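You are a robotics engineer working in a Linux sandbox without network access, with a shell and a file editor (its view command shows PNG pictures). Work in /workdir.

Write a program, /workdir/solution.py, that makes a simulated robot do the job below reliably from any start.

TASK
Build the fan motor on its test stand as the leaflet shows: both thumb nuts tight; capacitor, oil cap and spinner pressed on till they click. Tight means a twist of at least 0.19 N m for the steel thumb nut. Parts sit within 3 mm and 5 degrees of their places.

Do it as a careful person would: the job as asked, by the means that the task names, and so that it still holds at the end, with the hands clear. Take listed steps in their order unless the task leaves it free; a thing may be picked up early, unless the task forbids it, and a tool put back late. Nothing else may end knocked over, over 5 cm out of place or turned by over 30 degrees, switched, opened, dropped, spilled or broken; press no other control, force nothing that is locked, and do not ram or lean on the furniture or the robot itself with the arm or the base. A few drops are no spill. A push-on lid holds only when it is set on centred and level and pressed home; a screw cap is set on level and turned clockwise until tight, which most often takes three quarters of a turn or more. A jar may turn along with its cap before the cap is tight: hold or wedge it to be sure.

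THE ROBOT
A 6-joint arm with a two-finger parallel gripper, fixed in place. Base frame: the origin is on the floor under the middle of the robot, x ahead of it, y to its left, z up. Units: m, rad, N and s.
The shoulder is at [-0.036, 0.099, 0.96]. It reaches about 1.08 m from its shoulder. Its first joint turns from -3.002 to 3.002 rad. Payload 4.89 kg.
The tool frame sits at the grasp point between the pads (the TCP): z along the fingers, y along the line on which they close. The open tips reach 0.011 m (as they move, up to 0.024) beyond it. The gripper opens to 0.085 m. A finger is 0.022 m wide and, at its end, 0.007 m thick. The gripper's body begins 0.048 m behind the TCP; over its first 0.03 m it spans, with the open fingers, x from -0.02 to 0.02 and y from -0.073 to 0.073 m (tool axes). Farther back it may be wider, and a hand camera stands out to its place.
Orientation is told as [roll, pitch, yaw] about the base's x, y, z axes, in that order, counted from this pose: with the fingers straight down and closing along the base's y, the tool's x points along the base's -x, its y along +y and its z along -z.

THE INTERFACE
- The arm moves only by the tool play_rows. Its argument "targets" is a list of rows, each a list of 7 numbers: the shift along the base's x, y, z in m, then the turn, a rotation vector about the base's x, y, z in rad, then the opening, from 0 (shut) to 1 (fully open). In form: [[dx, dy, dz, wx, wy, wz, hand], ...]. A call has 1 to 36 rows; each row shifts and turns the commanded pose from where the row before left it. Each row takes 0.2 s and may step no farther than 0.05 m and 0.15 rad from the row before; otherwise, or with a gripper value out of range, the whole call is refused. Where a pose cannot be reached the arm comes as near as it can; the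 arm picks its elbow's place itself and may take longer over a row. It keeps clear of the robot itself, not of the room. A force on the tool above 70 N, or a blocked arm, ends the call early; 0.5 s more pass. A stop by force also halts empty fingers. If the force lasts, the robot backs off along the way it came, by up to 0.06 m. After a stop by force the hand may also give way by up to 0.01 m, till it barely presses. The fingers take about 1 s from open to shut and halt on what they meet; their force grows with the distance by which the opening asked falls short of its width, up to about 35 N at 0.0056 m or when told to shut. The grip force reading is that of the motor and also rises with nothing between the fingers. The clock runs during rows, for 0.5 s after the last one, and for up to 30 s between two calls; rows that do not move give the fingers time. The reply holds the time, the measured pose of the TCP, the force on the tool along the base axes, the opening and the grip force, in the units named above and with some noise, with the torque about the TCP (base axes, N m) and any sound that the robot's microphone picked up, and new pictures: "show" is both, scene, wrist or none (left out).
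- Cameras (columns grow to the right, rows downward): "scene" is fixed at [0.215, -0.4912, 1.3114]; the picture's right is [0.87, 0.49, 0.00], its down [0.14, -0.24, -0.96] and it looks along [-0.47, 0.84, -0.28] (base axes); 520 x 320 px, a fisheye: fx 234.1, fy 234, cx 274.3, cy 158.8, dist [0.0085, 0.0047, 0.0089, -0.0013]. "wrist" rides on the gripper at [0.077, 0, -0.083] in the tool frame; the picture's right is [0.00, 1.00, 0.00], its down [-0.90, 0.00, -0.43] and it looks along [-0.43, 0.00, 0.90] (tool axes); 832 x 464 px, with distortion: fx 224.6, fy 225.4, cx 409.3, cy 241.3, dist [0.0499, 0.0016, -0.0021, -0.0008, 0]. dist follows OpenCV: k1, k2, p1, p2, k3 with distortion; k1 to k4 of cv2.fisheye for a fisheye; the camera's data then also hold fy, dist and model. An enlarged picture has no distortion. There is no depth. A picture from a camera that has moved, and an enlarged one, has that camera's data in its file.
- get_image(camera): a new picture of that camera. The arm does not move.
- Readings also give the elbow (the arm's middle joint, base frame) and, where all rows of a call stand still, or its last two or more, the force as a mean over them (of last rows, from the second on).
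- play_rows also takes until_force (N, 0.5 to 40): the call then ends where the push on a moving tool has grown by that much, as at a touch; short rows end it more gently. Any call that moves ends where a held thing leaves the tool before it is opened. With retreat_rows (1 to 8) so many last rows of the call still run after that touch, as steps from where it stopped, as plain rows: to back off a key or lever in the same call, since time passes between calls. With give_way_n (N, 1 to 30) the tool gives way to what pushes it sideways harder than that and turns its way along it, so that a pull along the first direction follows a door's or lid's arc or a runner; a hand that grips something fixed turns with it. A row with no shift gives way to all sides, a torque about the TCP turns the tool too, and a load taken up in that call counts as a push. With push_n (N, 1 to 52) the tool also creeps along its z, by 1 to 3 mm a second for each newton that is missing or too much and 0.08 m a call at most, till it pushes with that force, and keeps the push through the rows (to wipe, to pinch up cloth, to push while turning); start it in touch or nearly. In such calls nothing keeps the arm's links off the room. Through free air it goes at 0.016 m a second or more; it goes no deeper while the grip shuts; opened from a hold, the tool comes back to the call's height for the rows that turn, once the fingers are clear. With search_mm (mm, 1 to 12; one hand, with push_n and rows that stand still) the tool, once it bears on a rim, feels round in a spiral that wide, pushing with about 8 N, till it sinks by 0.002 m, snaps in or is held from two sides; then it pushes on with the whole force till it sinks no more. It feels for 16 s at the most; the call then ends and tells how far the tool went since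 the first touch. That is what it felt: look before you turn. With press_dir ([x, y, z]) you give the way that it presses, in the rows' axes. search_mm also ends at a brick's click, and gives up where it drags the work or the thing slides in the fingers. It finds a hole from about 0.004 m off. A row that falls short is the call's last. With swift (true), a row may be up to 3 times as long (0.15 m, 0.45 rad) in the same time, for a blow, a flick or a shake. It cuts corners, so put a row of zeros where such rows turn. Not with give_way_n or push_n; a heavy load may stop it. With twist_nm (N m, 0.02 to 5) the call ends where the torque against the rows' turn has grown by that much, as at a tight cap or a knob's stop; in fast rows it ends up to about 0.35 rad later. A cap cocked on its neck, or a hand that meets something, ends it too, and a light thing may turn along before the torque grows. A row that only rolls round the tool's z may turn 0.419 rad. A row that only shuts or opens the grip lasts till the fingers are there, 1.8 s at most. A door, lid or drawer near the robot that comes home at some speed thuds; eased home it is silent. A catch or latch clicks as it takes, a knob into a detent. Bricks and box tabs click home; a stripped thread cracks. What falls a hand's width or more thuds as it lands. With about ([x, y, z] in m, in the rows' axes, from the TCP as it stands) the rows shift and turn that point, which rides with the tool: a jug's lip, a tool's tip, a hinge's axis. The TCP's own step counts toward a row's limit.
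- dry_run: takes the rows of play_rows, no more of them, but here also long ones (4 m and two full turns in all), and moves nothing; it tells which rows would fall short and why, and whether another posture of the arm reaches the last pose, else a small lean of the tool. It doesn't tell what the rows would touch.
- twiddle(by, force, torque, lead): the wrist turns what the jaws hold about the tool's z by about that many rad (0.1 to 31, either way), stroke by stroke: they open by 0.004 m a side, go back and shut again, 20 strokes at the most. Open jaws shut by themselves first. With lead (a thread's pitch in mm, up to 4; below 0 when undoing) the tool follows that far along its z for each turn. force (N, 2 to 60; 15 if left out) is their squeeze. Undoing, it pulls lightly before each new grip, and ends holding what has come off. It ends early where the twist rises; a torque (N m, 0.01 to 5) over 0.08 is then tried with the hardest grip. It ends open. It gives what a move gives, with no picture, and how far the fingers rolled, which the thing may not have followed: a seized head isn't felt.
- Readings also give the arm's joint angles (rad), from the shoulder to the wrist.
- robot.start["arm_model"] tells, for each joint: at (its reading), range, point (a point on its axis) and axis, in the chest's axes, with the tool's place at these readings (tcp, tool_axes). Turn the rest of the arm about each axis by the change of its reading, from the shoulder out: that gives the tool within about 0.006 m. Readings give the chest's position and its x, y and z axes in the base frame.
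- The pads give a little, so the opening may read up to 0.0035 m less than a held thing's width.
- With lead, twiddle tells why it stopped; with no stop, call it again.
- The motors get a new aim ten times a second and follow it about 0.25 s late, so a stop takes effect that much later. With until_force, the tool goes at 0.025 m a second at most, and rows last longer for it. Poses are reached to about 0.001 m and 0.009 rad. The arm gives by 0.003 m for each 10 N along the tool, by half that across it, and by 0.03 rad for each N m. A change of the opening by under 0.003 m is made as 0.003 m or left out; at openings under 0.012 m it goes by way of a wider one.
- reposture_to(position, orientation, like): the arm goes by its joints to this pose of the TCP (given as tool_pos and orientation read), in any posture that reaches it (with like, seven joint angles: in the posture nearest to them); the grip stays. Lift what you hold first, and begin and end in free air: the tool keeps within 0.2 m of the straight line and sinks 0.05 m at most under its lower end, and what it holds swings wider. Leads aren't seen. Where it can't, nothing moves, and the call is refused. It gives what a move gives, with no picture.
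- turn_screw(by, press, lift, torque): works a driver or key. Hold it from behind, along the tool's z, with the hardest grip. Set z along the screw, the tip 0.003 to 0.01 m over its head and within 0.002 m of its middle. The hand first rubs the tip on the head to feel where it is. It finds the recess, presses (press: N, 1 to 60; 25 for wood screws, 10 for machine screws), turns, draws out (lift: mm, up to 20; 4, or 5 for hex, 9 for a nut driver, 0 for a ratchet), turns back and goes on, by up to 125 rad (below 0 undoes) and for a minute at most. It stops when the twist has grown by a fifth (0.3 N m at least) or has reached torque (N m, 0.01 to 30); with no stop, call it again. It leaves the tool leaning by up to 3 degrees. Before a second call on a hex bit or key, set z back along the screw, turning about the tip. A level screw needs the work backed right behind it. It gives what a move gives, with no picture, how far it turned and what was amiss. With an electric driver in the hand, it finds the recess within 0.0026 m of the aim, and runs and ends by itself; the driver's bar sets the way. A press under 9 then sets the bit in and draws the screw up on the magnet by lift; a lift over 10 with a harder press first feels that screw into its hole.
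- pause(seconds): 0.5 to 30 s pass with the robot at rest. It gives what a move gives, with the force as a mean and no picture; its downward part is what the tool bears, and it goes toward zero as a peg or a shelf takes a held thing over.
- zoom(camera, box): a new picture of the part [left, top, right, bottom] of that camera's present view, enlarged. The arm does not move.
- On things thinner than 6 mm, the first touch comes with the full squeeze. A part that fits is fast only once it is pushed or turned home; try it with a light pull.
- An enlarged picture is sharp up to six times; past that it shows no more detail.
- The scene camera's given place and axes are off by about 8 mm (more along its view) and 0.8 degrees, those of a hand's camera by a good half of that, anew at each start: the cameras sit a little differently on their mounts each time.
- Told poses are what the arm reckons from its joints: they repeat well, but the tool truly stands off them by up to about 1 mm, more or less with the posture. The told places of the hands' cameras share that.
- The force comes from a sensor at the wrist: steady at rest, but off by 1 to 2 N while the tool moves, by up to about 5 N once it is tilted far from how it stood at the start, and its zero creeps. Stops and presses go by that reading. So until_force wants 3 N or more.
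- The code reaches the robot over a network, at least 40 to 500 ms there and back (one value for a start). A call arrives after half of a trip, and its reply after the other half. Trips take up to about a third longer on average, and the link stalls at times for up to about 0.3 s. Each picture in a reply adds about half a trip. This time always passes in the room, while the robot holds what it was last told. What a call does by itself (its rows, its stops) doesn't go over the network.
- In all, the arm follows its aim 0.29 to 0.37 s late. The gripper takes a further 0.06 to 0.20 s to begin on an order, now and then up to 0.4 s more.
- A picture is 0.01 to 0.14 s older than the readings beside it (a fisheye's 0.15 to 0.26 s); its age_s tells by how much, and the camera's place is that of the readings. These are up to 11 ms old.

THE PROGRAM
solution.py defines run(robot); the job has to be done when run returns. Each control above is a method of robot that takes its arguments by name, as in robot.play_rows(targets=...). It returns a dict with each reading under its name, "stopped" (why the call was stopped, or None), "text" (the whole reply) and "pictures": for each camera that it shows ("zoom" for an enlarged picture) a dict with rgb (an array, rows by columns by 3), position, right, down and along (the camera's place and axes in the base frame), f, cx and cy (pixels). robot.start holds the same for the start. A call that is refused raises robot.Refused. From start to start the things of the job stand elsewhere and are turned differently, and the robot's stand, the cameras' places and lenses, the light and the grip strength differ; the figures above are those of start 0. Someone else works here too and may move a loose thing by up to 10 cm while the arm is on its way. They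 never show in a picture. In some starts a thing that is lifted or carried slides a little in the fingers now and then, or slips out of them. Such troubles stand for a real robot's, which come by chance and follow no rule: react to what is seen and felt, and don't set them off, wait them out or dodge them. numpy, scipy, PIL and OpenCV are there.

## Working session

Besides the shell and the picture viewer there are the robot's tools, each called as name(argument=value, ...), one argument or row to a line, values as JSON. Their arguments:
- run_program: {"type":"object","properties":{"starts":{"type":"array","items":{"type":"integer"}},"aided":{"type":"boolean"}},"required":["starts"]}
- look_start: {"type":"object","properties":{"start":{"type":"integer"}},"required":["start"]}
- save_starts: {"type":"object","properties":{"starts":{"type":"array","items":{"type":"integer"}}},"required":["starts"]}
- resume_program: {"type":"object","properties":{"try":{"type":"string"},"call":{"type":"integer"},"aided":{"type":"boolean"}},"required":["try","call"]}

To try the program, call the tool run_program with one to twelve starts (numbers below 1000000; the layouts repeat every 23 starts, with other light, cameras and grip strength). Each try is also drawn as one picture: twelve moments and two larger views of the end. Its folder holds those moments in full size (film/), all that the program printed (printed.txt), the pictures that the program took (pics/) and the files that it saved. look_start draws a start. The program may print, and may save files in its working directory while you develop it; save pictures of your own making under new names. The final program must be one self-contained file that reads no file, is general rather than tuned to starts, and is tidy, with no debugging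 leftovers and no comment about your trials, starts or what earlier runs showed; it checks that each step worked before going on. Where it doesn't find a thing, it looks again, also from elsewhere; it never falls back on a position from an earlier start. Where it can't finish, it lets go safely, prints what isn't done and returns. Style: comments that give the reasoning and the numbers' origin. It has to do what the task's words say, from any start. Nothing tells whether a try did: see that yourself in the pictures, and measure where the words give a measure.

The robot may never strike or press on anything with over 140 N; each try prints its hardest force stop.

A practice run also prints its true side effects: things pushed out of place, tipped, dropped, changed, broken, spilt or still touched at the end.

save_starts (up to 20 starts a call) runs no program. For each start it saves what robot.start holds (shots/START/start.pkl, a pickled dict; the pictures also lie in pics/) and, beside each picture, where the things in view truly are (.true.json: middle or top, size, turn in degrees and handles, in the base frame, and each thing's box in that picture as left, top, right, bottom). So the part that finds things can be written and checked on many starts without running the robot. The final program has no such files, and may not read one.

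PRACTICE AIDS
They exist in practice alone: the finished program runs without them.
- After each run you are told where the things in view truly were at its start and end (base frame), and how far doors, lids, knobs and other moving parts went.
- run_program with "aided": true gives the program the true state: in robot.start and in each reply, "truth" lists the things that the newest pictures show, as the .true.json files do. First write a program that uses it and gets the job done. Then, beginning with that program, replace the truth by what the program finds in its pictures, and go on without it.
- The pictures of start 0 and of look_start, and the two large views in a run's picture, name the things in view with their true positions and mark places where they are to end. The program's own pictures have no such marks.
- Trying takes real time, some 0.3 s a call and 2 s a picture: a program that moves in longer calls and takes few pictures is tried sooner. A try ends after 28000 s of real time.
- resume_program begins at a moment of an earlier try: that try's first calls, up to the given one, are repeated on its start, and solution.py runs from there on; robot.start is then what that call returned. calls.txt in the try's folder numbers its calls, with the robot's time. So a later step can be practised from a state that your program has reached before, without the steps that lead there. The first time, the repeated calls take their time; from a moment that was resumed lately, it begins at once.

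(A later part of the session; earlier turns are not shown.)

```bash
cd /workdir && cat src/80_workplace.py
```

```text
# -------------------------------------------------------------- the workplace

def aimed(axes, point, distance, pitch, side=0.0):
    """The tool pose with these axes whose camera sees a point so far off, and so far from the
    tool's z toward the fingers and sideways."""
    return pose(axes, point - axes @ (distance * unit([-np.tan(pitch), np.tan(side), 1]) + CAMERA))


class Workplace:
    """What is where on the bench, as the hand camera shows it, and the ways over it."""

    def __init__(self, robot):
        self.robot, self.arm = robot, Arm(robot)
        self.kin = self.arm.kin
        self.lens = robot.start["pictures"]["wrist"]
        self.camera = inv(self.arm.tool) @ told_pose(self.lens)
        self.mount_error = np.eye(4)
        # A first guess for a bench of the usual height; the calibration measures it.
        self.bench = self.kin.base[2] - 0.2
        self.things, self.cast, self.ground, self.stand = [], None, None, None
        self.mapped = None

    def others(self, thing):
        return [other for other in self.things if other is not thing]

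    def loose(self, kind=None):
        return [t for t in self.things if not (t.fitted or t.kind.fixed) and kind in (None, t.kind)]

    def terrain(self, without=None):
        state = [thing.pose.tobytes() for thing in self.others(without)]
        if self.mapped is None or self.mapped[0] != state:
            self.mapped = state, Terrain(self.kin, self.ground, self.others(without))
        return self.mapped[1]

    def route(self, goal, load=(), without=None):
        """Stations up, across and down to a pose, as low as hand and load can go. A part that
        slips from the fingers then has no long fall."""
        def column(T, top):
            rises = np.linspace(0, top - T[2, 3], int((top - T[2, 3]) / 0.025) + 2)
            return self.kin.drawn_in(pose(p=np.outer(rises, UP)) @ T, min(0.006, self.kin.solve(T)[1]))

        terrain, here = self.terrain(without), self.arm.tool
        lots = [(np.vstack([ANY_HAND.lots[2][0], ANY_HAND.fingers.cover(10 * MM), *load]), 2)]
        for top in max(here[2, 3], goal[2, 3]) + np.arange(0, 0.3, 0.015):
            up, down = column(here, top), column(goal, top)[::-1]
            across = np.vstack([up[-1:], self.kin.between(up[-1], down[0], 0.015, 0.06)])
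            if (terrain.room(shift(z=-0.006) @ across, lots) == 4).all():
                break
        return [*up[1:], *down]

    def travel(self, goal, opening=FULL_OPENING):
        """Takes the empty hand to a pose in free air."""
        self.arm.opening = opening
        for _ in range(3):
            if self.arm.follow(*self.route(goal)):
                return
        raise Mishap("the arm stopped on its way: " + self.arm.reading["stopped"])

    def snap(self, point, radius):
        """An enlarged picture of a ball."""
        lens, size = self.lens, np.array(self.lens["rgb"].shape[1::-1])
        q = at(inv(self.arm.tool @ self.camera), point)
        flat = q[:2] / q[2]
        middle = flat * (1 + lens["dist"][0] * flat @ flat) * lens["f"] + (lens["cx"], lens["cy"])
        half = size * np.clip(lens["f"] * radius / q[2] / size[1], 1 / 12, 0.48)
        middle = np.clip(middle, half, size - half)
        reply = self.robot.zoom(camera="wrist", box=[float(v) for v in (*(middle - half), *(middle + half))])
        gap = round(self.arm.width / MM)
        return View(reply["pictures"]["zoom"], self.mount_error, [(hand_of(gap, gap).fingers, self.arm.tool)])

    def look(self, point, radius, distance, count=2, target=None):
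        """Views of a ball from as different sides as reach, room and clear sight allow."""
        azimuth = self.kin.azimuth(point)
        poses = np.array([aimed(tool_axes(azimuth + yaw * DEG, lean * DEG, azimuth), point, distance + more,
                                pitch * DEG, side * DEG)
                          for yaw in (-70, -35, 0, 35, 70) for lean in (0, 15, 30) for more in (0, 0.07)
                          for pitch in (-4, 11) for side in (-28, 0, 28)])
        sights = at(poses, CAMERA) - point
        cost = self.terrain().rate(shift(z=-0.015) @ poses, ANY_HAND.lots, 0.03)
        cost += 15 * np.linalg.norm(sights, axis=1) + np.linalg.norm(poses[:, :3, 3] - self.arm.tool[:3, 3], axis=1)
        if target is not None:
            # Only what stands well beside the target counts as being in the way.
            lines = point + unit(sights)[:, None] * np.arange(0.015, 0.2, 0.003)[:, None]
            terrain = self.terrain(target)
            cost += 0.4 * np.minimum((terrain.limits[1][terrain.index(lines)] > lines[..., 2]).sum(1), 8)
        if not np.isfinite(cost).any():
            raise Mishap("the camera cannot be brought to look there")
        spread = 7 * np.minimum(angle(sights[:, None], sights), 45 * DEG)
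        chosen = list(np.unravel_index((cost[:, None] + cost - spread).argmin(), spread.shape))
        while len(chosen) < count:
            chosen.append((cost - 2 * spread[chosen].min(0)).argmin())
        views = []
        while chosen:
            chosen.sort(key=lambda k: -np.linalg.norm(poses[k] - self.arm.tool))
            self.travel(poses[chosen.pop()])
            views.append(self.snap(point, radius))
        return views

    def spot(self, radius, azimuth):
        return self.kin.base * [1, 1, 0] + radius * heading(azimuth) + self.bench * UP

    def overlook(self, T, point, radius):
        """A view from a pose that is higher than anything on the bench."""
        if self.ground:
            self.travel(self.kin.drawn_in(T))
        else:
            self.arm.follow(self.kin.drawn_in(T))
        return self.snap(point, radius)

    def face_stand(self):
        """The azimuth of the stand, from wide views to either side of where the arm starts."""
        first, best = self.kin.azimuth(self.arm.tool[:3, 3]), (0, None)
        for azimuth in first + np.array([0, -35, 35, -70, 70]) * DEG:
            T = pose(tool_axes(azimuth, 10 * DEG), self.spot(0.56, azimuth) + 0.39 * UP)
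            view = self.overlook(T, at(T @ self.camera, UP), 0.92)
            best = max(best, spot_stand(view, self.bench), key=lambda found: found[0])
            if best[0] > 0.45:
                break
        if best[0] < 0.2:
            raise Trouble("the test stand is nowhere to be seen")
        return self.kin.azimuth(best[1])

    def sweep(self, azimuth, span=35 * DEG, outward=0.0):
        """Views along three arcs, which cover all of the bench that the arm reaches."""
        views = []
        for radius, lean, pitch, distance, count, way in (
                (0.6, 0, 3, 0.37, 5, 1), (0.745, 4, 7, 0.38, 6, -1), (0.89, 17, 10, 0.41, 7, 1)):
            for a in azimuth + way * np.linspace(-span, span, count):
                point = self.spot(radius + outward, a)
                T = aimed(tool_axes(a, lean * DEG), point, distance, pitch * DEG)
                views.append(self.overlook(T, point, 0.42 * distance))
        return views

    def survey(self):
        """Calibrates the camera and finds stand, boards and kit."""
        azimuth = self.face_stand()
        views, point = self.sweep(azimuth), self.spot(0.71, azimuth)
        # The calibration needs the same place seen with the hand turned and leant every way.
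        for yaw, lean, toward in ((100, 0, 0), (55, 35, 55), (0, -15, 0), (0, 35, 0), (-55, 35, -55), (-100, 0, 0)):
            axes = tool_axes(azimuth + yaw * DEG, lean * DEG, azimuth + toward * DEG)
            views.append(self.overlook(aimed(axes, point, 0.33 if lean > 0 else 0.31, 5 * DEG), point, 0.135))
        self.mount_error, self.bench = calibrate(views, self.bench)
        self.stand = Search(views, self.bench, cast_by_bench([view.rgb for view in views])).slab(STAND)
        if self.stand is None:
            raise Trouble("the test stand was not recognised")
        self.cast = cast_by_stand(views, self.stand.pose)
        search = Search(views, self.bench, self.cast, [self.stand])
        search.complete([(board, 1) for board in BOARDS])
        search.complete(KIT)
        self.things, self.ground = search.known, Ground(self.kin, search, self.stand.centre)

    def seek(self, kind, near=None):
        """Looks for a part that is not where it was: round about, then over all the bench."""
        azimuth = self.kin.azimuth(self.stand.centre)
        for views_of, stray in ((lambda: self.look(near * [1, 1, 0] + self.bench * UP, 0.17, 0.34, 4), 0.3),
                                (lambda: self.sweep(azimuth), 0.25),
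                                (lambda: self.sweep(azimuth, 48 * DEG, -0.04), 0.5))[near is None:]:
            found = Search(views_of(), self.bench, self.cast, self.things, stray).find(kind, 1, True)
            if found and self.confirm(found[0]):
                self.things += found
                return found[0]
        raise Trouble(f"no {kind.name} was found")

    def confirm(self, thing):
        """Measures a loose part from close by; tells whether it is still there."""
        kind = thing.kind
        views = self.look(at(thing.pose, kind.shape.middle), kind.shape.radius + 0.022,
                          0.19 + kind.shape.radius / 2, 3 if kind.vague > 5 * DEG else 2, thing)
        search = Search(views, self.bench, self.cast, self.others(thing))
        found = search.recognise(kind, thing.centre, [], [thing.pose])
        if found is None or found.support < kind.clear:
            found = search.recognise(kind, thing.centre, np.vstack(kind.tilts), [thing.pose])
        if found:
            thing.pose, thing.support = found.pose, found.support
        return found is not None

    def measure_stand(self, views):
        """Follows the stand, which is not fixed to the bench, with all that is on it."""
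        fitted = [thing for thing in self.things if thing.fitted]
        T, support = fit_edges(STAND.shape, self.stand.pose, views, 3 * MM, FLAT,
                               screens(self.stand.centre, 0.1, self.others(self.stand)))
        if support < 0.6 * STAND.clear:
            return False
        for thing in fitted:
            thing.pose = T @ inv(self.stand.pose) @ thing.pose
        self.stand.pose, self.stand.support = T, support
        return True

    def inspect(self):
        """Views of the motor; they tell anew where the stand is, and the end of the shaft."""
        top = max([0.06] + [t.pose[2, 3] - self.bench for t in self.things if t.fitted])
        views = self.look(at(self.stand.pose, [0, 0, min(top, 0.085)]), 0.1, 0.25)
        if not self.measure_stand(views):
            raise Trouble("the stand is not where it was")
        for rotor in (t for t in self.things if t.fitted and t.kind is ROTOR):
            # Until the upper bearing is in, the rotor leans in the lower one by up to 4 degrees.
            foot = at(self.stand.pose, ROTOR_STEP.place[:3, 3])
            pivot = foot + 0.01 * UP
            stiffness = play_of(ROTOR.shape, rotor.pose, pivot, 0.4 * MM * np.eye(3), 3 * DEG * np.eye(3)[:2])
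            leans = [0 * UP, *(2.4 * DEG * heading(np.arange(6) * np.pi / 3))]
            rotor.pose, rotor.support = max((fit_edges(
                ROTOR.shape, pose(turn(lean), pivot) @ shift(z=-0.01), views, 3 * MM, stiffness,
                screens(foot, 0.1, self.others(rotor))) for lean in leans), key=lambda fit: fit[1])
        return views
```

```bash
cd /workdir && cat src/90_build.py; cat dev/wrap.py; cat build.sh
```

```text
# ------------------------------------------------------------------- building

DOWN = [0.0, 0.0, -1.0]
TIGHT = 0.22    # N m: the 0.19 asked for, and the noise of the wrist's sensor


class Builder:
    """Takes the parts and fits them."""

    def __init__(self, robot):
        self.work = Workplace(robot)
        self.arm = self.work.arm
        # The fingers meet a little beside the told TCP; each part seen between them tells how far.
        self.offsets = []
        self.thing = self.move = self.held = None

    @property
    def offset(self):
        return float(np.median(self.offsets)) if self.offsets else 0.0

    def take(self, thing, move):
        """Grips a part and lifts it."""
        work, arm, kind = self.work, self.arm, thing.kind
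        grasp = inv(move.start) @ move.pick @ shift(y=-self.offset)
        work.travel(pose(p=0.028 * way_out(move.pick)) @ move.start @ grasp, move.grip.opening)
        # A last look, since someone may have moved it meanwhile.
        view = work.snap(at(thing.pose, kind.shape.middle), kind.shape.radius + 0.012)
        stiffness = play_of(kind.shape, move.start, thing.centre, np.diag([1, 1, 0.1]) * MM, [0.5 * DEG * UP])
        T, support = fit_edges(kind.shape, move.start, [view], 2 * MM, stiffness,
                               screens(thing.centre, kind.shape.radius, work.others(thing)))
        if support < 0.55 * min(thing.support, kind.clear) or np.linalg.norm((T - move.start)[:3, 3]) > 2.5 * MM:
            raise Mishap(f"the {kind.name} is not where it was")
        arm.follow(T @ grasp, step=0.005, until_force=6)
        if np.linalg.norm((arm.tool - T @ grasp)[:3, 3]) > 2.5 * MM:
            self.let_go(move.grip.opening)
            raise Mishap(f"the fingers met something at the {kind.name}")
        arm.grip(move.grip.shut)
        # The pads centre and square the part; along them it stays where it lay.
        self.held = inv(grasp)
        self.held[[0, 2], 3] += (inv(arm.tool) @ T @ grasp)[[0, 2], 3]
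        self.thing, self.move = thing, move
        if not self.holding or arm.width > move.grip.width + 2.5 * MM:
            self.let_go(move.grip.opening)
            raise Mishap(f"the fingers did not close on the {kind.name} as they should")
        self.carry([shift(z=0.03) @ arm.tool], 0.01)

    @property
    def holding(self):
        grip = self.move.grip
        return self.arm.width > max(grip.shut + 0.5 * MM, grip.width - 5.5 * MM)

    def let_go(self, opening, rise=0.02):
        """Opens the fingers and draws them off the part."""
        if self.held is not None:
            self.thing.pose, self.held = self.arm.tool @ self.held, None
        self.arm.grip(opening)
        clear = pose(p=0.02 * way_out(self.arm.tool)) @ self.arm.tool
        self.arm.follow(clear, self.arm.kin.drawn_in(shift(z=rise) @ clear), step=0.012)

    def carry(self, stations, step=0.03):
        """Follows stations with a part; tells whether the robot went all the way."""
        went = self.arm.follow(*stations, step=step)
        if not self.holding:
            self.lose()
        return went

    def lose(self):
        self.thing.pose, self.held = self.arm.tool @ self.held, None
        self.work.things.remove(self.thing)
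        self.lost_at = self.thing.centre
        raise Mishap(f"the {self.thing.kind.name} slipped out of the fingers")

    def bring(self, goal):
        """Carries the part to a pose in free air, and sees there how it sits in the fingers."""
        load = [apply(self.held, self.thing.kind.shape.sparse)]
        for _ in range(4):
            target = self.arm.kin.drawn_in(goal @ inv(self.held), 0.003)
            if self.carry(self.work.route(target, load, self.thing)):
                return self.see_hold()
        raise Mishap("the arm stopped on its way: " + self.arm.reading["stopped"])

    def see_hold(self):
        """One view tells little about depth, so the part counts as lying where the grasp put it
        unless a slide or a turn between the pads fits the picture clearly better."""
        tool, kind, grip = self.arm.tool, self.thing.kind, self.move.grip
        start, (x, y, z) = tool @ self.held, tool[:3, :3].T
        pivot = at(tool, [0, 0, tip_reach(grip.width) - 5 * MM])
        view = self.work.snap(at(start, kind.shape.middle), kind.shape.radius + 0.014)

        def fit(T, along, pitch):
            shifts = np.array([0.5 * x, (0.3 if len(self.offsets) > 1 else 1.5) * y, along * z]) * MM
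            turns = [pitch * DEG * y] + [2 * DEG * T[:3, 2]] * (not grip.length)
            return fit_edges(kind.shape, T, [view], 2.5 * MM, play_of(kind.shape, T, pivot, shifts, turns))

        T, support = fit(start, 0.4, 0.7 if angle(self.move.start[:3, 2], UP) < 1e-3 else 2.5)
        slid = max((fit(pose(turn(pitch * DEG * y), pivot + slide * MM * way_out(tool)) @ shift(*-pivot) @ start, 2, 5)
                    for slide in (0, -3, -6, -10) for pitch in (0, -10, 10)), key=lambda found: found[1])
        if slid[1] > support + 0.07:
            T, support = slid
        if support < 0.4 * kind.clear:
            raise Mishap(f"the {kind.name} cannot be made out between the fingers")
        self.held = inv(tool) @ T
        if support > 0.8 * kind.clear and not kind.folds:
            self.offsets.append(at(self.held, grip.frame[:3, 3])[1])

    def set_down(self, goal):
        """Puts the part down on the bench."""
        self.arm.follow(shift(z=0.008) @ goal @ inv(self.held), step=0.01)
        self.arm.follow(shift(z=-1.5 * MM) @ goal @ inv(self.held), step=0.003, until_force=4)
        self.let_go(self.move.grip.opening)

    def sink(self, goal, height, push):
        """Lowers the part to a height above its goal, feeling for the hole where it meets a rim."""
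        def left():
            return (self.arm.tool @ self.held - goal)[2, 3] - height

        for feel in (False, True, True):
            if feel:
                self.arm.play([self.arm.row()] * 5, push_n=push, search_mm=4, press_dir=DOWN)
            if left() > -1 * MM:
                self.arm.nudge(-(left() + 1.5 * MM) * UP, until_force=5)
            if left() < 3.5 * MM:
                return
        self.arm.nudge(0.01 * UP)
        raise Mishap(f"the {self.thing.kind.name} does not go on")

    def insert(self, step, goal):
        """Threads the part on and lets go of it."""
        arm, work = self.arm, self.work
        home = work.stand.pose @ step.place
        entry = step.rise - (goal - home)[2, 3]
        aside = np.zeros(3)
        if step.on_shaft:
            rotor = next(thing for thing in work.things if thing.kind is ROTOR)
            aside[:2] = (at(rotor.pose, ROTOR.shape.height * UP) - home[:3, 3])[:2]
        above = pose(p=aside + entry * UP) @ goal
        self.bring(shift(z=0.012) @ above)
        arm.follow(shift(z=0.004) @ above @ inv(self.held), step=0.004)
        clicks, push = arm.clicks, 30 if step.clicks else 8
        if np.linalg.norm(aside) > 1 * MM and entry > 0.03:
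            # Once it is over the end of the leaning shaft, the part draws the shaft upright.
            self.sink(goal, entry - 0.012, 8)
            arm.nudge(2 * MM * UP - aside)
        self.sink(goal, 0, push)
        if step.clicks and arm.clicks == clicks:
            arm.play([arm.row()] * 12, push_n=push, press_dir=DOWN)
        self.let_go(self.move.grip.opening, max(entry - 0.02, 0))
        return arm.clicks > clicks

    def press(self, thing):
        """Presses on a part from above with the finger tips, astride the shaft where it stands out."""
        arm, kind = self.arm, thing.kind
        gap = 14 if kind is CAP else 0
        top = thing.pose @ shift(z=kind.shape.height + 3 * MM)
        poses = top @ likenesses(kind)[:, None] @ pose(turn(np.outer(np.pi - np.radians([0, 8, -8, 16, -16]), [0, 1, 0])))
        poses = poses.reshape(-1, 4, 4) @ shift(0, -self.offset, -tip_reach(gap * MM))
        cost = self.work.terrain(thing).rate(poses, hand_of(gap, gap).lots, 0.02)
        if not np.isfinite(cost).any():
            raise Trouble(f"there is no room to press the {kind.name} home")
        self.work.travel(shift(z=0.02) @ poses[cost.argmin()], gap * MM)
        clicks = arm.clicks
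        arm.nudge(-0.03 * UP, until_force=5)
        for push in (30, 45):
            if arm.clicks == clicks:
                arm.play([arm.row()] * 12, push_n=push, press_dir=DOWN)
        arm.nudge(0.03 * UP)
        return arm.clicks > clicks

    def stroke(self, nut, home):
        """The tool poses of the best clockwise stroke that shaft, stack and reach leave room for."""
        grip = next(grip for grip in GRIPS if grip.kind is NUT)
        grasps, costs = (v[:480] for v in grip.grasps)
        poses = home @ spin(-np.arange(0, 360, 8) * DEG)[:, None] @ grasps @ shift(y=-self.offset)
        rates = self.work.terrain(nut).rate(poses, grip.hand.lots, 0.02) + costs
        best = (np.inf,)
        for count in range(4, 13):
            worst = np.max([np.roll(rates, -k, 0) for k in range(count)], 0) + 40 / count
            first, k = np.unravel_index(worst.argmin(), worst.shape)
            best = min(best, (worst[first, k], np.roll(poses[:, k], -first, 0)[:count]), key=lambda b: b[0])
        if not np.isfinite(best[0]):
            raise Trouble("there is no room to turn the thumb nut")
        return grip, best[1]

    def screw(self, nut, step):
        """Runs a nut down in strokes, until two in a row are stopped by the twist that it takes."""
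        arm, stopped = self.arm, 0
        grip, poses = self.stroke(nut, self.work.stand.pose @ step.place)
        self.work.travel(shift(z=0.02) @ poses[0], grip.opening)
        arm.follow(poses[0], step=0.005, until_force=6)
        # The thread's pitch is 1 mm; two turns more leave room for strokes that slip.
        for _ in range(int((step.turns / MM + 3) * 360 / 8 / (len(poses) - 1))):
            arm.grip(grip.shut)
            if arm.width < grip.width - 4 * MM:
                break
            went = arm.play(arm.rows(poses[1:]), twist_nm=TIGHT)
            stopped = 0 if went else stopped + 1
            arm.grip(grip.opening)
            if stopped == 2:
                break
            nearest = np.linalg.norm(poses - arm.tool, axis=(1, 2)).argmin()
            arm.play(arm.rows(poses[nearest::-1]))
        self.let_go(grip.opening)
        return stopped == 2

    def sits(self, thing, step, views, height=0.0):
        """Whether views show a part at its place, or so far above it."""
        kind, work = thing.kind, self.work
        home = work.stand.pose @ step.place @ shift(z=height)
        home = min(home @ likenesses(kind), key=lambda T: np.linalg.norm(T[:3, 0] - thing.pose[:3, 0]))
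        stiffness = play_of(kind.shape, home, home[:3, 3], 2 * MM * np.eye(3), 2 * DEG * np.eye(3))
        T, support = (thing.pose, thing.support) if kind is ROTOR else fit_edges(
            kind.shape, home, views, 3 * MM, stiffness, screens(home[:3, 3], 0.06, work.others(thing)))
        off = T[:3, 3] - home[:3, 3]
        thing.pose, thing.support = T, support
        return (support > 0.55 * kind.clear and abs(off[2]) < 2.5 * MM and np.linalg.norm(off[:2]) < 4 * MM
                and angle(T[:3, 2], UP) < 6 * DEG)

    def attempt(self, step, shunned):
        """One pick and place; tells whether the step is done with it."""
        work = self.work
        rise = step.rise - step.turns + 0.008

        def planned(thing):
            return plan(work.terrain(thing), thing, step.goals(work.stand.pose), rise, shunned)

        def effort(thing):
            move, arrives = planned(thing)
            return move.cost + 10 * (not arrives) if move else np.inf

        loose = work.loose(step.kind)
        thing = min(loose, key=effort) if len(loose) > 1 else loose[0] if loose else work.seek(step.kind, self.lost_at)
        self.lost_at = None
        if loose and not work.confirm(thing):
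            work.things.remove(thing)
            thing = work.seek(step.kind, thing.centre)
        move, arrives = planned(thing)
        if move is None:
            raise Trouble(f"the {step.kind.name} cannot be gripped where it lies")
        try:
            self.take(thing, move)
            if not arrives:
                self.bring(shift(z=0.02) @ move.goal)
                self.set_down(move.goal)
                return False
            clicked = self.insert(step, move.goal)
        except Mishap:
            shunned.append(move.pick)
            raise
        thing.fitted = True
        if step.turns:
            if not self.sits(thing, step, work.inspect(), step.turns):
                thing.fitted = False
                raise Mishap("the thumb nut is not on its thread")
            if not self.screw(thing, step):
                raise Trouble("the thumb nut does not take the twist asked for")
        if step.clicks and not clicked:
            clicked = self.press(thing)
        if not self.sits(thing, step, work.inspect()):
            thing.fitted = False
            raise Mishap(f"the {step.kind.name} is not seen at its place")
        if step.clicks and not clicked:
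            raise Trouble(f"the {step.kind.name} did not click")
        return True

    def put_back(self):
        """Returns a part that is still in the fingers to where it was taken from."""
        if self.held is not None:
            load = [apply(self.held, self.thing.kind.shape.sparse)]
            above = shift(z=0.02) @ self.move.start @ inv(self.held)
            self.arm.follow(*self.work.route(above, load, self.thing), step=0.02)
            self.set_down(self.move.start)

    def fit(self, step):
        shunned, self.lost_at = [], None
        for _ in range(8):
            try:
                if self.attempt(step, shunned):
                    return
            except Mishap as mishap:
                print(f"{mishap}; trying again")
                self.put_back()
        raise Trouble(f"the {step.kind.name} could not be fitted")

    def withdraw(self):
        """Puts down what the hand holds and takes it well clear of the work."""
        self.put_back()
        if self.work.ground:
            azimuth = self.arm.kin.azimuth(self.work.stand.centre)
            self.work.travel(pose(tool_axes(azimuth), self.work.spot(0.55, azimuth) + 0.3 * UP))


def run(robot):
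    builder, done = Builder(robot), 0
    try:
        builder.work.survey()
        builder.work.inspect()
        for step in STEPS:
            builder.fit(step)
            done += 1
            print(f"{step.kind.name} fitted")
    except (Trouble, Mishap, robot.Refused) as trouble:
        print(f"stopped: {trouble}. Not done: " + ", ".join(step.kind.name for step in STEPS[done:]))
    builder.withdraw()


# ---- dev tracing
import pickle as _pk, time as _tm, traceback as _tb
np.set_printoptions(precision=2, suppress=True, linewidth=220)
_LOG=[]; _T=open('trace.txt','w'); _B=[]
def _say(*a): print(*a,file=_T,flush=True)
class _Rec:
    def __init__(s,r): s._r=r; s.start=r.start; s.Refused=r.Refused
    def __getattr__(s,name):
        def call(**kw):
            r=getattr(s._r,name)(**kw); c=dict(r)
            if c.get('pictures'): c['pictures']={k:{a:b for a,b in p.items() if a!='rgb'} for k,p in c['pictures'].items()}
            _LOG.append((name,kw,c)); o={k:v for k,v in kw.items() if k not in('targets','box','camera','press_dir')}
            if name!='zoom':
                ex=[l[:60] for l in r['text'].split('\n') if l.startswith(('heard','the tool went'))]
                if o or r['stopped'] or ex:
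                    b=_B[0]; P=b.arm.tool; b.arm.reading,keep=r,b.arm.reading; P=b.arm.tool; b.arm.reading=keep
                    if b.work.stand: P=inv(b.work.stand.pose)@P@(b.held if b.held is not None else shift(z=.0244))
                    _say('    #%d t%.0f'%(len(_LOG),r['clock']),o,P[:3,3]/MM,'F',np.array(r['force']),'Tz%.2f w%.1f'%(r['wrist_torque'][2],r['width']/MM),ex,(r['stopped'] or '')[:70])
            return r
        return call
def _pz(T,S=None):
    if S is not None: T=inv(S)@T
    return '%s tilt%.1f yaw%.1f'%(T[:3,3]/MM,angle(T[:3,2],UP)/DEG,np.arctan2(T[1,0],T[0,0])/DEG)
def _hook(cls,name,after):
    f=getattr(cls,name)
    def g(s,*a,**k):
        t=_tm.process_time(); pre=getattr(s,'held',None); pre=None if pre is None else pre.copy()
        try: r=f(s,*a,**k)
        except Exception as e: _say('  #%d %s raised %r'%(len(_LOG),name,e)); raise
        _say('  #%d %s %s cpu%.0f'%(len(_LOG),name,after(s,a,r,pre),_tm.process_time()-t)); return r
    setattr(cls,name,g)
_FE=[]; _fe=fit_edges
def fit_edges(*a,**k):
    r=_fe(*a,**k); _FE.append(r[1]); return r
_hook(Workplace,'survey',lambda s,a,r,p:'bench %.4f cast %s\n'%(s.bench,s.cast)+'\n'.join('     %s s%.2f %s'%(t.kind.name,t.support,_pz(t.pose)) for t in s.things))
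_hook(Workplace,'confirm',lambda s,a,r,p:'%s %s s%.2f %s'%(a[0].kind.name,r,a[0].support,_pz(a[0].pose)))
_hook(Workplace,'seek',lambda s,a,r,p:a[0].name)
_hook(Workplace,'inspect',lambda s,a,r,p:'s%.2f %s '%(s.stand.support,_pz(s.stand.pose))+''.join('tip %s s%.2f'%(at(inv(s.stand.pose)@t.pose,.12*UP)/MM,t.support) for t in s.things if t.fitted and t.kind is ROTOR))
_hook(Builder,'take',lambda s,a,r,p:'c%.1f w%.1f/%.1f ff%.0f phi%.0f pick%.0f place%.0f goal %s last look s%.2f'%(a[1].cost,a[1].grip.width/MM,s.arm.width/MM,s.arm.reading['finger_force'],angle(s.held[:3,2],-UP)/DEG,angle(a[1].pick[:3,2],-UP)/DEG,angle(a[1].place[:3,2],-UP)/DEG,_pz(a[1].goal,s.work.stand.pose),_FE[-1]))
_hook(Builder,'see_hold',lambda s,a,r,p:'s%.2f/%.2f moved %s %s off%.2f'%(_FE[-13],max(_FE[-12:]),(at(s.held,s.thing.kind.shape.middle)-at(p,s.thing.kind.shape.middle))/MM,rotvec(s.held[:3,:3]@p[:3,:3].T)/DEG,s.offset/MM))
_hook(Builder,'sits',lambda s,a,r,p:'%s %s s%.2f %s'%(a[0].kind.name,r,a[0].support,_pz(a[0].pose,s.work.stand.pose)))
_hook(Builder,'stroke',lambda s,a,r,p:'%d deg, lean %.0f'%(8*len(r[1])-8,angle(r[1][0][:3,2],-UP)/DEG))
_hook(Builder,'press',lambda s,a,r,p:r)
_hook(Builder,'fit',lambda s,a,r,p:'DONE %s t%.0f'%(a[0].kind.name,s.arm.reading['clock']))
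_init=Builder.__init__
def _i(s,r): _init(s,r); _B.append(s)
Builder.__init__=_i
_run=run
def run(robot):
    try: _run(_Rec(robot))
    except Exception: _say(_tb.format_exc()); raise
    finally: _pk.dump((dict(robot.start),_LOG),open('log.pkl','wb'))
#!/bin/bash
# usage: build.sh [extra dev files]
cd /workdir; cat src/*.py "$@" > solution.py
```

```bash
cd /workdir && cat > tr.sh <<'EOF'
#!/bin/bash
# usage: tr.sh rundir [width]
cut -c1-${2:-215} runs/$1/trace.txt | sed 's/the force on the tool changed.*/TOUCH/; s/it sank and bears.*/SANK/; s/the torque grew.*/TWIST/'
EOF
chmod +x tr.sh; ./tr.sh 019_start15; cat runs/019_start15/printed.txt | tail -20
```

```text
  #50 survey bench 0.7606 cast [0.06 0.14]
     test stand s0.75 [541.33 620.39 760.6 ] tilt0.0 yaw-138.5
     stator board s0.54 [359.96 783.64 760.51] tilt0.0 yaw-45.0
     rotor board s0.62 [720.72 430.05 760.49] tilt0.0 yaw-44.9
     fan blade s0.82 [817.26 482.69 769.72] tilt1.2 yaw46.3
     red bracket s0.79 [259.61 717.83 771.96] tilt15.6 yaw175.4
     capacitor s0.71 [429.14 700.1  782.47] tilt90.2 yaw-57.8
     spacer s0.84 [706.63 634.16 760.47] tilt0.0 yaw-0.8
     felt ring s0.95 [271.52 822.79 775.56] tilt0.0 yaw7.0
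     felt ring s0.94 [313.99 780.36 775.47] tilt0.0 yaw31.1
     stator s0.66 [453.35 851.85 769.51] tilt0.0 yaw142.7
     silver bracket s0.73 [325.33 882.01 765.69] tilt7.5 yaw146.2
     oil cap s0.94 [737.43 400.08 769.39] tilt0.0 yaw-7.6
     rotor s0.58 [647.93 554.23 760.69] tilt0.0 yaw7.8
     thumb nut s0.85 [631.89 475.67 769.52] tilt0.0 yaw2.3
     thumb nut s0.85 [751.68 320.8  769.67] tilt0.0 yaw13.8
     rubber mount s0.90 [401.77 756.42 769.25] tilt0.0 yaw0.2
     rubber mount s0.90 [481.01 708.34 760.33] tilt0.0 yaw7.9
     spinner s0.62 [699.13 309.42 769.43] tilt0.0 yaw10.9
     bearing s0.87 [229.09 788.75 769.64] tilt0.0 yaw3.3
     bearing s0.85 [384.76 800.28 769.4 ] tilt0.0 yaw-6.8 cpu202
  #54 inspect s0.69 [541.49 620.48 760.6 ] tilt0.0 yaw-138.5  cpu1
  #58 confirm capacitor True s0.59 [429.09 700.29 782.75] tilt90.0 yaw-56.9 cpu2
    #61 t133 {'until_force': 6} [  52.55 -136.88   23.73] F [ 4.6  1.  -0.1] Tz0.30 w33.3 [] 
  #63 take c7.2 w25.8/25.5 ff20 phi40 pick51 place40 goal [ 64. -40.  13.] tilt0.0 yaw-120.0 last look s0.85 cpu1
  #65 see_hold s0.57/0.74 moved [-0.94 -0.11  9.29] [-0.06 10.95  0.06] off-0.11 cpu1
    #67 t148 {'until_force': 5} [ 63.73 -39.66  14.98] F [-0.2  1.6 -0.4] Tz-0.03 w25.5 [] stopped in row 4: TOUCH
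    #68 t151 {'push_n': 30} [ 64.94 -37.37  -4.11] F [-3.9 -8.3 22. ] Tz-0.07 w25.5 [] 
    #72 t162 {'until_force': 5} [ 65.18 -38.84  49.13] F [0.7 0.1 0.6] Tz0.02 w0.0 [] stopped in row 4: TOUCH
    #73 t166 {'push_n': 30} [ 65.23 -38.69  48.65] F [-5.1 -2.7 30.3] Tz-0.01 w0.0 [] 
    #74 t169 {'push_n': 45} [ 65.18 -38.77  48.46] F [-7.8 -5.6 46. ] Tz-0.02 w0.0 [] 
  #75 press False cpu1
  #79 inspect s0.57 [541.8  620.36 760.6 ] tilt0.0 yaw-138.5  cpu1
  #79 sits capacitor False s0.19 [ 60.67 -41.09   8.22] tilt6.0 yaw-119.8 cpu0
  #83 confirm capacitor True s0.58 [464.28 617.35 787.16] tilt62.9 yaw9.5 cpu2
    #86 t214 {'until_force': 6} [ 73.29 -25.51  34.78] F [ 0.6 -1.7  1.4] Tz0.04 w32.8 [] 
  #88 take c5.6 w25.8/25.5 ff21 phi12 pick51 place12 goal [ 64. -40.  13.] tilt0.0 yaw120.0 last look s0.76 cpu0
  #90 see_hold s0.59/0.61 moved [-0.65 -1.26  0.16] [-0.02 -0.35  0.21] off-0.74 cpu1
    #92 t229 {'until_force': 5} [ 63.73 -40.73  15.56] F [-0.9 -0.4  2. ] Tz-0.04 w25.5 [] stopped in row 4: TOUCH
    #93 t232 {'push_n': 30} [ 63.75 -39.69   5.76] F [-4.3 -6.6 25. ] Tz-0.03 w25.5 ['heard: snap'] 
  #99 inspect s0.67 [541.42 620.39 760.61] tilt0.0 yaw-138.6  cpu1
  #99 sits capacitor True s0.74 [ 64.24 -39.91  13.72] tilt0.3 yaw120.0 cpu0
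  #99 fit DONE capacitor t244 cpu40
  #103 confirm rubber mount True s0.92 [401.62 756.65 769.62] tilt0.0 yaw1.2 cpu2
    #106 t308 {'until_force': 6} [  15.28 -196.31   18.95] F [-2.9 -1.2  1.2] Tz-0.15 w25.2 [] 
  #108 take c7.0 w18.0/16.8 ff9 phi32 pick32 place32 goal [-36.    0.   13.5] tilt0.0 yaw120.0 last look s0.90 cpu0
  #110 see_hold s0.62/0.67 moved [ 0.12 -0.4   0.17] [ 0.04 -0.22 -0.07] off-1.13 cpu1
    #112 t323 {'until_force': 5} [-36.33  -0.11  13.86] F [-2.3 -1.4  1.7] Tz-0.15 w17.6 [] stopped in row 17: TOUCH
  #118 inspect s0.65 [541.29 620.56 760.61] tilt0.0 yaw-138.6  cpu1
  #118 sits rubber mount True s0.91 [-36.22   0.25  13.97] tilt0.7 yaw120.0 cpu0
  #118 fit DONE rubber mount t336 cpu61
  #122 confirm rubber mount True s0.96 [480.99 708.51 760.47] tilt0.0 yaw9.8 cpu2
    #125 t371 {'until_force': 6} [-14.82 -99.59   7.02] F [ 1.3  2.2 -0.8] Tz-0.15 w24.4 [] 
  #127 take c7.9 w18.0/16.8 ff9 phi25 pick25 place25 goal [36.   0.  13.5] tilt0.0 yaw120.0 last look s0.94 cpu1
  #129 see_hold s0.68/0.70 moved [-0.05 -0.14  0.2 ] [-0.15 -0.04 -0.34] off-1.20 cpu1
    #131 t382 {'until_force': 5} [ 35.42  -0.18 102.97] F [ 2.1  1.5 -1.2] Tz-0.12 w17.1 [] stopped in row 3: TOUCH
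    #132 t395 {'push_n': 8, 'search_mm': 4} [35.42  0.51 24.38] F [ 3.6 -1.   0.9] Tz-0.16 w17.9 [] 
    #133 t396 {'until_force': 5} [35.52  0.53 18.67] F [ 2.5  1.7 -1.9] Tz-0.15 w17.9 [] stopped in row 4: TOUCH
    #134 t404 {'push_n': 8, 'search_mm': 4} [36.43  0.67 12.08] F [ 2.1  1.4 -0.2] Tz-0.14 w17.9 ['the tool went since the first touch: [-0.0011, -0.0006, -0.0'] stopped in row 5: SANK
  #140 inspect s0.65 [541.56 620.28 760.6 ] tilt0.0 yaw-138.5  cpu1
  #140 sits rubber mount True s0.87 [36.69  0.01 13.56] tilt0.4 yaw120.0 cpu0
  #140 fit DONE rubber mount t416 cpu23
  #144 confirm red bracket True s0.76 [259.84 717.96 772.36] tilt15.9 yaw175.3 cpu1
    #147 t452 {'until_force': 6} [ 151.82 -267.02    9.11] F [0.8 0.  0.1] Tz0.04 w43.1 [] 
  #149 take c4.4 w36.0/36.1 ff23 phi6 pick13 place6 goal [-0.   0.  27.5] tilt0.0 yaw180.0 last look s0.75 cpu1
  #151 see_hold s0.77/0.77 moved [0.93 0.29 0.36] [ 0.01 -0.28 -0.2 ] off-1.20 cpu1
    #153 t468 {'until_force': 5} [-0.31  0.12 27.71] F [-1.2 -0.5  1. ] Tz0.02 w36.1 [] stopped in row 15: TOUCH
  #159 inspect s0.65 [541.65 620.44 760.59] tilt0.0 yaw-138.5  cpu1
  #159 sits red bracket True s0.77 [-0.21  0.35 27.44] tilt0.1 yaw-179.7 cpu0
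  #159 fit DONE red bracket t478 cpu24
  #163 confirm bearing True s0.93 [384.79 800.42 769.69] tilt0.0 yaw-7.5 cpu1
  #165 take raised Mishap('the bearing is not where it was')
  #169 confirm bearing False s0.93 [384.79 800.42 769.69] tilt0.0 yaw-7.5 cpu2
  #181 confirm bearing True s0.90 [462.77 755.8  769.64] tilt0.0 yaw-0.8 cpu1
  #181 seek bearing cpu5
    #184 t554 {'until_force': 6} [ -29.65 -154.69   18.11] F [-0.1 -0.1  0.1] Tz0.02 w22.4 [] 
  #186 take c3.6 w15.6/15.1 ff22 phi0 pick0 place0 goal [ 0.   0.  33.2] tilt0.0 yaw180.0 last look s0.90 cpu0
  #188 see_hold s0.69/0.72 moved [-0.63  0.33 -0.38] [ 0.   -0.23 -0.1 ] off-1.13 cpu1
    #190 t566 {'until_force': 5} [-0.48 -0.36 38.62] F [ 0.8  0.9 -1. ] Tz0.01 w15.1 [] stopped in row 3: TOUCH
    #191 t573 {'push_n': 8, 'search_mm': 4} [ 0.11  0.4  32.12] F [ 0.1 -0.1  0.9] Tz0.01 w15.1 ['the tool went since the first touch: [-0.0004, -0.0014, -0.0'] stopped in row 5: SANK
  #197 inspect s0.65 [541.38 620.52 760.59] tilt0.0 yaw-138.6  cpu1
  #197 sits bearing True s0.94 [ 0.02  0.86 33.65] tilt0.4 yaw-180.0 cpu0
  #197 fit DONE bearing t583 cpu34
  #201 confirm felt ring True s0.89 [271.43 822.92 775.71] tilt0.0 yaw7.4 cpu1
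    #204 t618 {'until_force': 6} [  68.14 -331.64   18.31] F [-0.4  0.   0.5] Tz0.01 w35.3 [] 
  #206 take c5.6 w28.0/26.0 ff7 phi0 pick0 place0 goal [ 0.   0.  39.5] tilt0.0 yaw180.0 last look s0.88 cpu1
  #208 see_hold s0.49/0.51 moved [-0.13  0.29  0.15] [-0.    0.33 -0.09] off-1.13 cpu1
    #210 t629 {'until_force': 5} [-0.27 -0.17 46.89] F [-0.7 -0.1  0.3] Tz0.00 w26.0 [] stopped in row 3: TOUCH
    #211 t632 {'push_n': 8, 'search_mm': 4} [-1.32 -0.3  35.39] F [-0.5 -0.1  1.2] Tz0.02 w25.5 ['the tool went since the first touch: [0.0002, 0.0006, -0.009'] stopped in row 5: SANK
  #217 inspect s0.63 [541.59 620.45 760.58] tilt0.0 yaw-138.5  cpu1
  #217 sits felt ring True s0.90 [ 0.2  -0.33 39.4 ] tilt1.0 yaw-180.0 cpu0
  #217 fit DONE felt ring t642 cpu23
  #221 confirm stator True s0.55 [453.23 852.07 769.45] tilt0.0 yaw142.6 cpu1
    #224 t666 {'until_force': 6} [ -84.38 -240.96   27.78] F [-2.5 -2.5  1.3] Tz-0.31 w65.2 [] 
  #226 take c12.6 w58.0/58.0 ff24 phi40 pick40 place40 goal [ 50.38 506.68  -0.5 ] tilt0.0 yaw138.5 last look s0.51 cpu0
  #229 see_hold s0.71/0.71 moved [-0.7  -0.15  0.21] [-0.   -0.33 -0.05] off-1.13 cpu1
    #231 t686 {'until_force': 4} [ 50.12 507.15   0.41] F [ 2.7  2.1 -5.1] Tz-0.18 w58.0 [] stopped in row 5: TOUCH
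  #237 confirm stator True s0.59 [840.34 207.19 760.99] tilt0.0 yaw0.4 cpu1
    #240 t703 {'until_force': 6} [ 49.34 506.74   2.12] F [-0.6  0.1  0. ] Tz0.02 w65.2 [] 
  #242 take c0.0 w58.0/58.0 ff24 phi0 pick0 place0 goal [-0. -0. 45.] tilt0.0 yaw180.0 last look s0.58 cpu0
  #244 see_hold s0.54/0.54 moved [1.1  0.31 0.48] [ 0.01 -0.12 -0.01] off-1.13 cpu1
    #246 t719 {'until_force': 5} [-0.78 -0.36 44.66] F [-1.1 -0.4 -3.1] Tz0.02 w58.0 [] 
  #252 inspect s0.63 [541.57 620.52 760.58] tilt0.0 yaw-138.5  cpu1
  #252 sits stator True s0.60 [-0.46  0.21 44.86] tilt0.1 yaw-179.9 cpu0
  #252 fit DONE stator t728 cpu14
  #256 confirm rotor True s0.50 [648.17 554.55 760.01] tilt0.0 yaw5.4 cpu2
    #259 t747 {'until_force': 6} [-36.41 119.08  80.72] F [-0.7 -0.6  0.2] Tz0.02 w12.3 [] 
  #261 take c0.0 w5.4/5.9 ff29 phi0 pick0 place0 goal [-0.  -0.  29.5] tilt0.0 yaw180.0 last look s0.45 cpu1
  #263 see_hold s0.46/0.57 moved [-1.98  0.21  5.23] [-0.06 -4.67  0.65] off-1.04 cpu1
    #265 t758 {'until_force': 5} [ 0.04 -0.9  50.64] F [-0.6 -0.1 -1.9] Tz0.01 w5.9 [] stopped in row 4: TOUCH
    #266 t775 {'push_n': 8, 'search_mm': 4} [-1.17 -2.88 49.86] F [ 1.9 -4.3  3.9] Tz0.07 w5.9 ['the tool went since the first touch: [-0.0016, 0.0035, -0.00'] 
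    #267 t777 {'until_force': 5} [-1.95 -2.51 49.87] F [ 1.7 -1.5 -1.3] Tz0.02 w5.9 [] stopped in row 2: TOUCH
    #268 t787 {'push_n': 8, 'search_mm': 4} [-4.67 -2.19 40.5 ] F [-0.4 -0.5 -2. ] Tz0.03 w5.9 ['the tool went since the first touch: [0.0042, 0.002, -0.0092'] stopped in row 5: SANK
    #269 t788 {'until_force': 5} [-4.97 -1.41 40.4 ] F [-0.5 -1.  -2.6] Tz0.02 w5.9 [] stopped in row 3: TOUCH
    #273 t798 {'until_force': 4} [-36.28 118.92  -2.26] F [-1.3 -0.3 -2.5] Tz0.02 w5.9 [] 
  #279 confirm rotor False s0.50 [647.49 555.41 758.32] tilt0.5 yaw35.2 cpu3
  #291 confirm rotor True s0.45 [630.89 603.   781.04] tilt93.6 yaw-65.9 cpu4
  #291 seek rotor cpu9
    #294 t870 {'until_force': 6} [-115.61   88.59   12.5 ] F [ 0.7  0.2 -0.2] Tz0.03 w14.3 [] 
  #296 take c9.4 w7.6/8.1 ff30 phi105 pick11 place15 goal [ -3.31 533.58  18.47] tilt90.0 yaw149.2 last look s0.50 cpu1
  #298 see_hold s0.46/0.58 moved [-1.6  -0.31  3.63] [1.48 3.73 0.6 ] off-1.13 cpu1
    #300 t886 {'until_force': 4} [ -2.88 533.34  18.15] F [-2.5 -0.9  1. ] Tz0.01 w8.1 [] 
  #306 confirm rotor True s0.46 [894.17 221.46 780.1 ] tilt93.6 yaw-146.4 cpu3
    #309 t916 {'until_force': 6} [ 49.3  506.69  11.05] F [ 3.8  1.9 -1.7] Tz-0.04 w14.3 [] 
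  #311 take c5.0 w7.6/8.1 ff30 phi48 pick46 place48 goal [-0.  -0.  29.5] tilt0.0 yaw105.0 last look s0.48 cpu0
  #313 see_hold s0.40/0.51 moved [-4.6   0.26  3.23] [-0.23 -1.76  0.29] off-1.04 cpu1
    #315 t931 {'until_force': 5} [ 0.43  0.44 28.18] F [-3.4 -3.3 -0.9] Tz-0.46 w8.1 [] 
  #321 inspect s0.63 [541.57 620.43 760.58] tilt0.0 yaw-138.5 tip [ -0.04   0.18 148.97] s0.51 cpu2
  #321 sits rotor True s0.51 [ 0.65 -0.14 28.97] tilt0.4 yaw138.5 cpu0
  #321 fit DONE rotor t942 cpu60
  #325 confirm spacer True s0.94 [706.47 634.37 760.91] tilt0.0 yaw-0.4 cpu1
    #328 t969 {'until_force': 6} [-133.28   98.06    3.56] F [-0.3  0.  -0.4] Tz0.03 w21.6 [] 
  #330 take c6.9 w14.2/13.7 ff18 phi6 pick6 place6 goal [-0.  -0.  76.5] tilt0.0 yaw180.0 last look s0.94 cpu0
  #332 see_hold s0.90/0.90 moved [ 0.52 -0.14  0.29] [0.02 0.1  0.16] off-1.13 cpu1
    #334 t984 {'until_force': 5} [-0.05  0.14 75.58] F [-0.4 -0.1  0.2] Tz0.01 w13.7 [] 
  #340 inspect s0.65 [541.47 620.39 760.57] tilt0.0 yaw-138.6 tip [  0.29  -0.59 149.41] s0.54 cpu2
  #340 sits spacer True s0.85 [ 0.46 -0.07 72.46] tilt0.6 yaw-180.0 cpu0
  #340 fit DONE spacer t994 cpu16
  #344 confirm silver bracket True s0.69 [325.24 882.06 765.8 ] tilt7.8 yaw146.2 cpu1
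    #347 t1020 {'until_force': 6} [ -11.06 -336.03   19.12] F [-2.4 -1.6  0.6] Tz-0.09 w43.1 [] 
  #349 take c3.3 w36.0/36.4 ff23 phi25 pick18 place25 goal [ 0.   0.  69.5] tilt0.0 yaw180.0 last look s0.63 cpu0
  #351 see_hold raised Mishap('the silver bracket cannot be made out between the fingers')
    #354 t1042 {'until_force': 4} [ -11.26 -339.03    5.42] F [-2.3 -1.2  1. ] Tz-0.09 w36.4 [] stopped in row 5: TOUCH
  #360 confirm silver bracket True s0.70 [325.6  881.98 765.95] tilt7.4 yaw146.1 cpu1
    #363 t1064 {'until_force': 6} [ -12.35 -335.14   20.34] F [-1.1 -0.5  0.2] Tz-0.01 w42.3 [] 
  #365 take c1.8 w36.0/36.1 ff23 phi12 pick6 place12 goal [ 0.   0.  69.5] tilt0.0 yaw180.0 last look s0.74 cpu0
  #367 see_hold s0.71/0.71 moved [1.29 0.11 0.56] [-0.02 -0.19  0.04] off-1.13 cpu1
    #369 t1079 {'until_force': 5} [-0.21 -0.52 90.09] F [-2.1 -0.6 -1.5] Tz0.01 w36.1 [] stopped in row 10: TOUCH
    #370 t1087 {'push_n': 8, 'search_mm': 4} [-0.79 -0.19 69.34] F [-2.3 -0.8  0.6] Tz0.02 w36.1 ['the tool went since the first touch: [0.0009, 0.0002, -0.000'] stopped in row 5: SANK
    #371 t1088 {'until_force': 5} [-0.86 -0.27 69.24] F [-2.1  0.   3.6] Tz0.03 w36.1 [] 
  #377 inspect s0.61 [541.12 620.97 760.58] tilt0.0 yaw-138.4 tip [  0.01   1.08 149.98] s0.52 cpu1
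  #377 sits silver bracket True s0.71 [-0.45  0.38 69.92] tilt0.5 yaw179.9 cpu0
  #377 fit DONE silver bracket t1098 cpu16
  #381 confirm thumb nut True s0.82 [751.58 321.28 769.71] tilt0.0 yaw11.2 cpu2
    #384 t1120 {'until_force': 6} [ 41.35 363.14  16.42] F [-1.1 -0.5 -0.1] Tz0.01 w31.6 [] 
  #386 take c0.0 w25.0/24.4 ff18 phi0 pick0 place0 goal [-36.    0.   96.3] tilt0.0 yaw180.0 last look s0.84 cpu0
  #388 see_hold s0.77/0.77 moved [ 0.26 -0.23  0.05] [-0.01 -0.2   0.08] off-1.16 cpu1
    #390 t1134 {'until_force': 5} [-35.64   0.81  97.  ] F [-0.5 -0.9  0.3] Tz-0.01 w24.4 [] stopped in row 4: TOUCH
  #396 inspect s0.62 [540.96 620.93 760.58] tilt0.0 yaw-138.4 tip [  0.21   1.25 149.97] s0.48 cpu1
  #396 sits thumb nut True s0.81 [-35.88   0.5   96.87] tilt0.3 yaw-180.0 cpu0
  #396 stroke 80 deg, lean 12 cpu1
    #398 t1152 {'until_force': 6} [-34.58   0.2   98.25] F [-1.8  0.1 -0.4] Tz0.05 w31.9 [] 
    #400 t1157 {'twist_nm': 0.22} [-35.16  -1.66  98.33] F [-1.2 -3.9 -0.3] Tz0.01 w24.9 [] 
    #404 t1166 {'twist_nm': 0.22} [-34.58  -2.11  97.76] F [-1.7 -3.9  0. ] Tz-0.01 w24.4 [] 
    #408 t1176 {'twist_nm': 0.22} [-34.84  -1.83  97.94] F [-1.8 -4.1 -0.4] Tz0.01 w24.4 [] 
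    #412 t1186 {'twist_nm': 0.22} [-34.74  -1.89  98.34] F [-1.5 -4.2  1.6] Tz0.00 w24.9 [] 
    #416 t1195 {'twist_nm': 0.22} [-35.53  -1.33  98.13] F [ 0.6 -2.1 -0.2] Tz0.00 w24.4 [] 
    #420 t1205 {'twist_nm': 0.22} [-35.    -1.81  97.71] F [ 1.2 -1.2 -0.1] Tz-0.01 w24.4 [] 
    #424 t1214 {'twist_nm': 0.22} [-35.45  -1.57  98.51] F [0.7 0.6 1.9] Tz-0.01 w24.9 [] 
    #428 t1223 {'twist_nm': 0.22} [-35.01  -1.95  98.55] F [-1.7 -1.9 -0.2] Tz-0.02 w24.4 [] 
    #432 t1233 {'twist_nm': 0.22} [-34.34  -2.25  97.63] F [-3.7 -4.9  0.2] Tz0.00 w24.4 [] 
    #436 t1242 {'twist_nm': 0.22} [-35.85  -1.25  98.25] F [ 1.4 -2.5  0. ] Tz0.00 w24.9 [] 
    #440 t1252 {'twist_nm': 0.22} [-34.98  -1.93  98.33] F [ 3.2 -1.9  1.2] Tz-0.01 w24.4 [] 
    #444 t1262 {'twist_nm': 0.22} [-34.87  -1.89  97.94] F [ 1.4 -3.5  0.1] Tz0.00 w24.4 [] 
    #448 t1273 {'twist_nm': 0.22} [-34.58  -2.35  98.63] F [ 4.1 -1.7  1. ] Tz-0.01 w24.4 [] 
    #452 t1282 {'twist_nm': 0.22} [-34.72  -2.16  97.02] F [ 2.3 -6.  -0.3] Tz-0.01 w24.9 [] 
    #456 t1292 {'twist_nm': 0.22} [-35.81  -1.35  99.11] F [ 6.1 -1.1  2.8] Tz-0.01 w24.4 [] 
    #460 t1302 {'twist_nm': 0.22} [-34.37  -4.05  96.83] F [ 4.1 -1.8 -1.5] Tz-0.01 w24.4 [] 
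    #464 t1312 {'twist_nm': 0.22} [-33.85  -4.23  99.47] F [-5.5 -2.6  2.3] Tz-0.01 w24.4 [] 
    #468 t1322 {'twist_nm': 0.22} [-33.99  -4.13  97.18] F [-11.9  -1.    0. ] Tz-0.01 w24.9 [] 
    #472 t1332 {'twist_nm': 0.22} [-35.65  -2.92  98.99] F [-11.6   2.4   2.3] Tz-0.03 w24.4 [] 
    #476 t1341 {'twist_nm': 0.22} [-35.1   -3.21  96.92] F [-15.7   0.   -0.1] Tz-0.03 w24.1 [] 
    #480 t1352 {'twist_nm': 0.22} [-36.38  -2.45  98.46] F [-12.    2.9   2.3] Tz-0.02 w24.1 [] 
    #484 t1362 {'twist_nm': 0.22} [-35.99  -2.66  97.61] F [-13.6   2.8   2.9] Tz-0.03 w24.1 [] 
    #488 t1373 {'twist_nm': 0.22} [-34.14  -3.91  97.99] F [-18.4  -0.3   0.9] Tz-0.01 w24.1 [] 
    #492 t1384 {'twist_nm': 0.22} [-34.55  -3.48  98.34] F [-18.4   1.8   2.2] Tz-0.03 w24.1 [] 
    #496 t1396 {'twist_nm': 0.22} [-35.07  -3.33  98.85] F [-19.8   3.6   3.2] Tz-0.05 w24.1 [] 
    #500 t1406 {'twist_nm': 0.22} [-35.48  -2.77  97.2 ] F [-16.6   3.    1.6] Tz-0.03 w24.1 [] 
    #504 t1417 {'twist_nm': 0.22} [-34.75  -3.5   98.83] F [-18.4   1.9   3.3] Tz-0.04 w24.1 [] 
    #508 t1428 {'twist_nm': 0.22} [-36.12  -2.18  97.21] F [-16.4   3.    1. ] Tz-0.03 w24.1 [] 
    #512 t1439 {'twist_nm': 0.22} [-35.81  -2.62  98.59] F [-13.    0.5   1.5] Tz-0.02 w24.1 [] 
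    #516 t1449 {'twist_nm': 0.22} [-35.02  -3.29  97.62] F [-13.4  -0.7   1.4] Tz-0.03 w24.9 [] 
    #520 t1460 {'twist_nm': 0.22} [-35.33  -2.87  98.6 ] F [-13.   -0.5   3.4] Tz-0.03 w24.4 [] 
    #524 t1470 {'twist_nm': 0.22} [-34.71  -3.47  98.11] F [-13.8  -0.8   1.2] Tz-0.02 w24.4 [] 
    #528 t1480 {'twist_nm': 0.22} [-34.87  -2.96  98.5 ] F [-12.7   3.1   0.6] Tz-0.03 w24.4 [] 
    #532 t1489 {'twist_nm': 0.22} [-36.33  -2.4   98.16] F [-8.3  1.2  0.4] Tz-0.09 w24.4 [] 
    #536 t1499 {'twist_nm': 0.22} [-34.13  -3.85  98.06] F [-10.8  -1.8   1.4] Tz-0.03 w24.9 [] 
    #540 t1509 {'twist_nm': 0.22} [-34.6   -3.31  98.28] F [-14.8  -2.5   2.2] Tz-0.01 w24.1 [] 
    #544 t1519 {'twist_nm': 0.22} [-34.97  -3.51  97.47] F [-13.8  -0.7  -0.5] Tz0.00 w24.1 [] 
  #548 fit raised Trouble('the thumb nut does not take the twist asked for')
the capacitor is not seen at its place; trying again
capacitor fitted
rubber mount fitted
rubber mount fitted
red bracket fitted
the bearing is not where it was; trying again
bearing fitted
felt ring fitted
stator fitted
the rotor does not go on; trying again
rotor fitted
spacer fitted
the silver bracket cannot be made out between the fingers; trying again
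silver bracket fitted
stopped: the thumb nut does not take the twist asked for. Not done: thumb nut, thumb nut, bearing, felt ring, oil cap, fan blade, spinner
```

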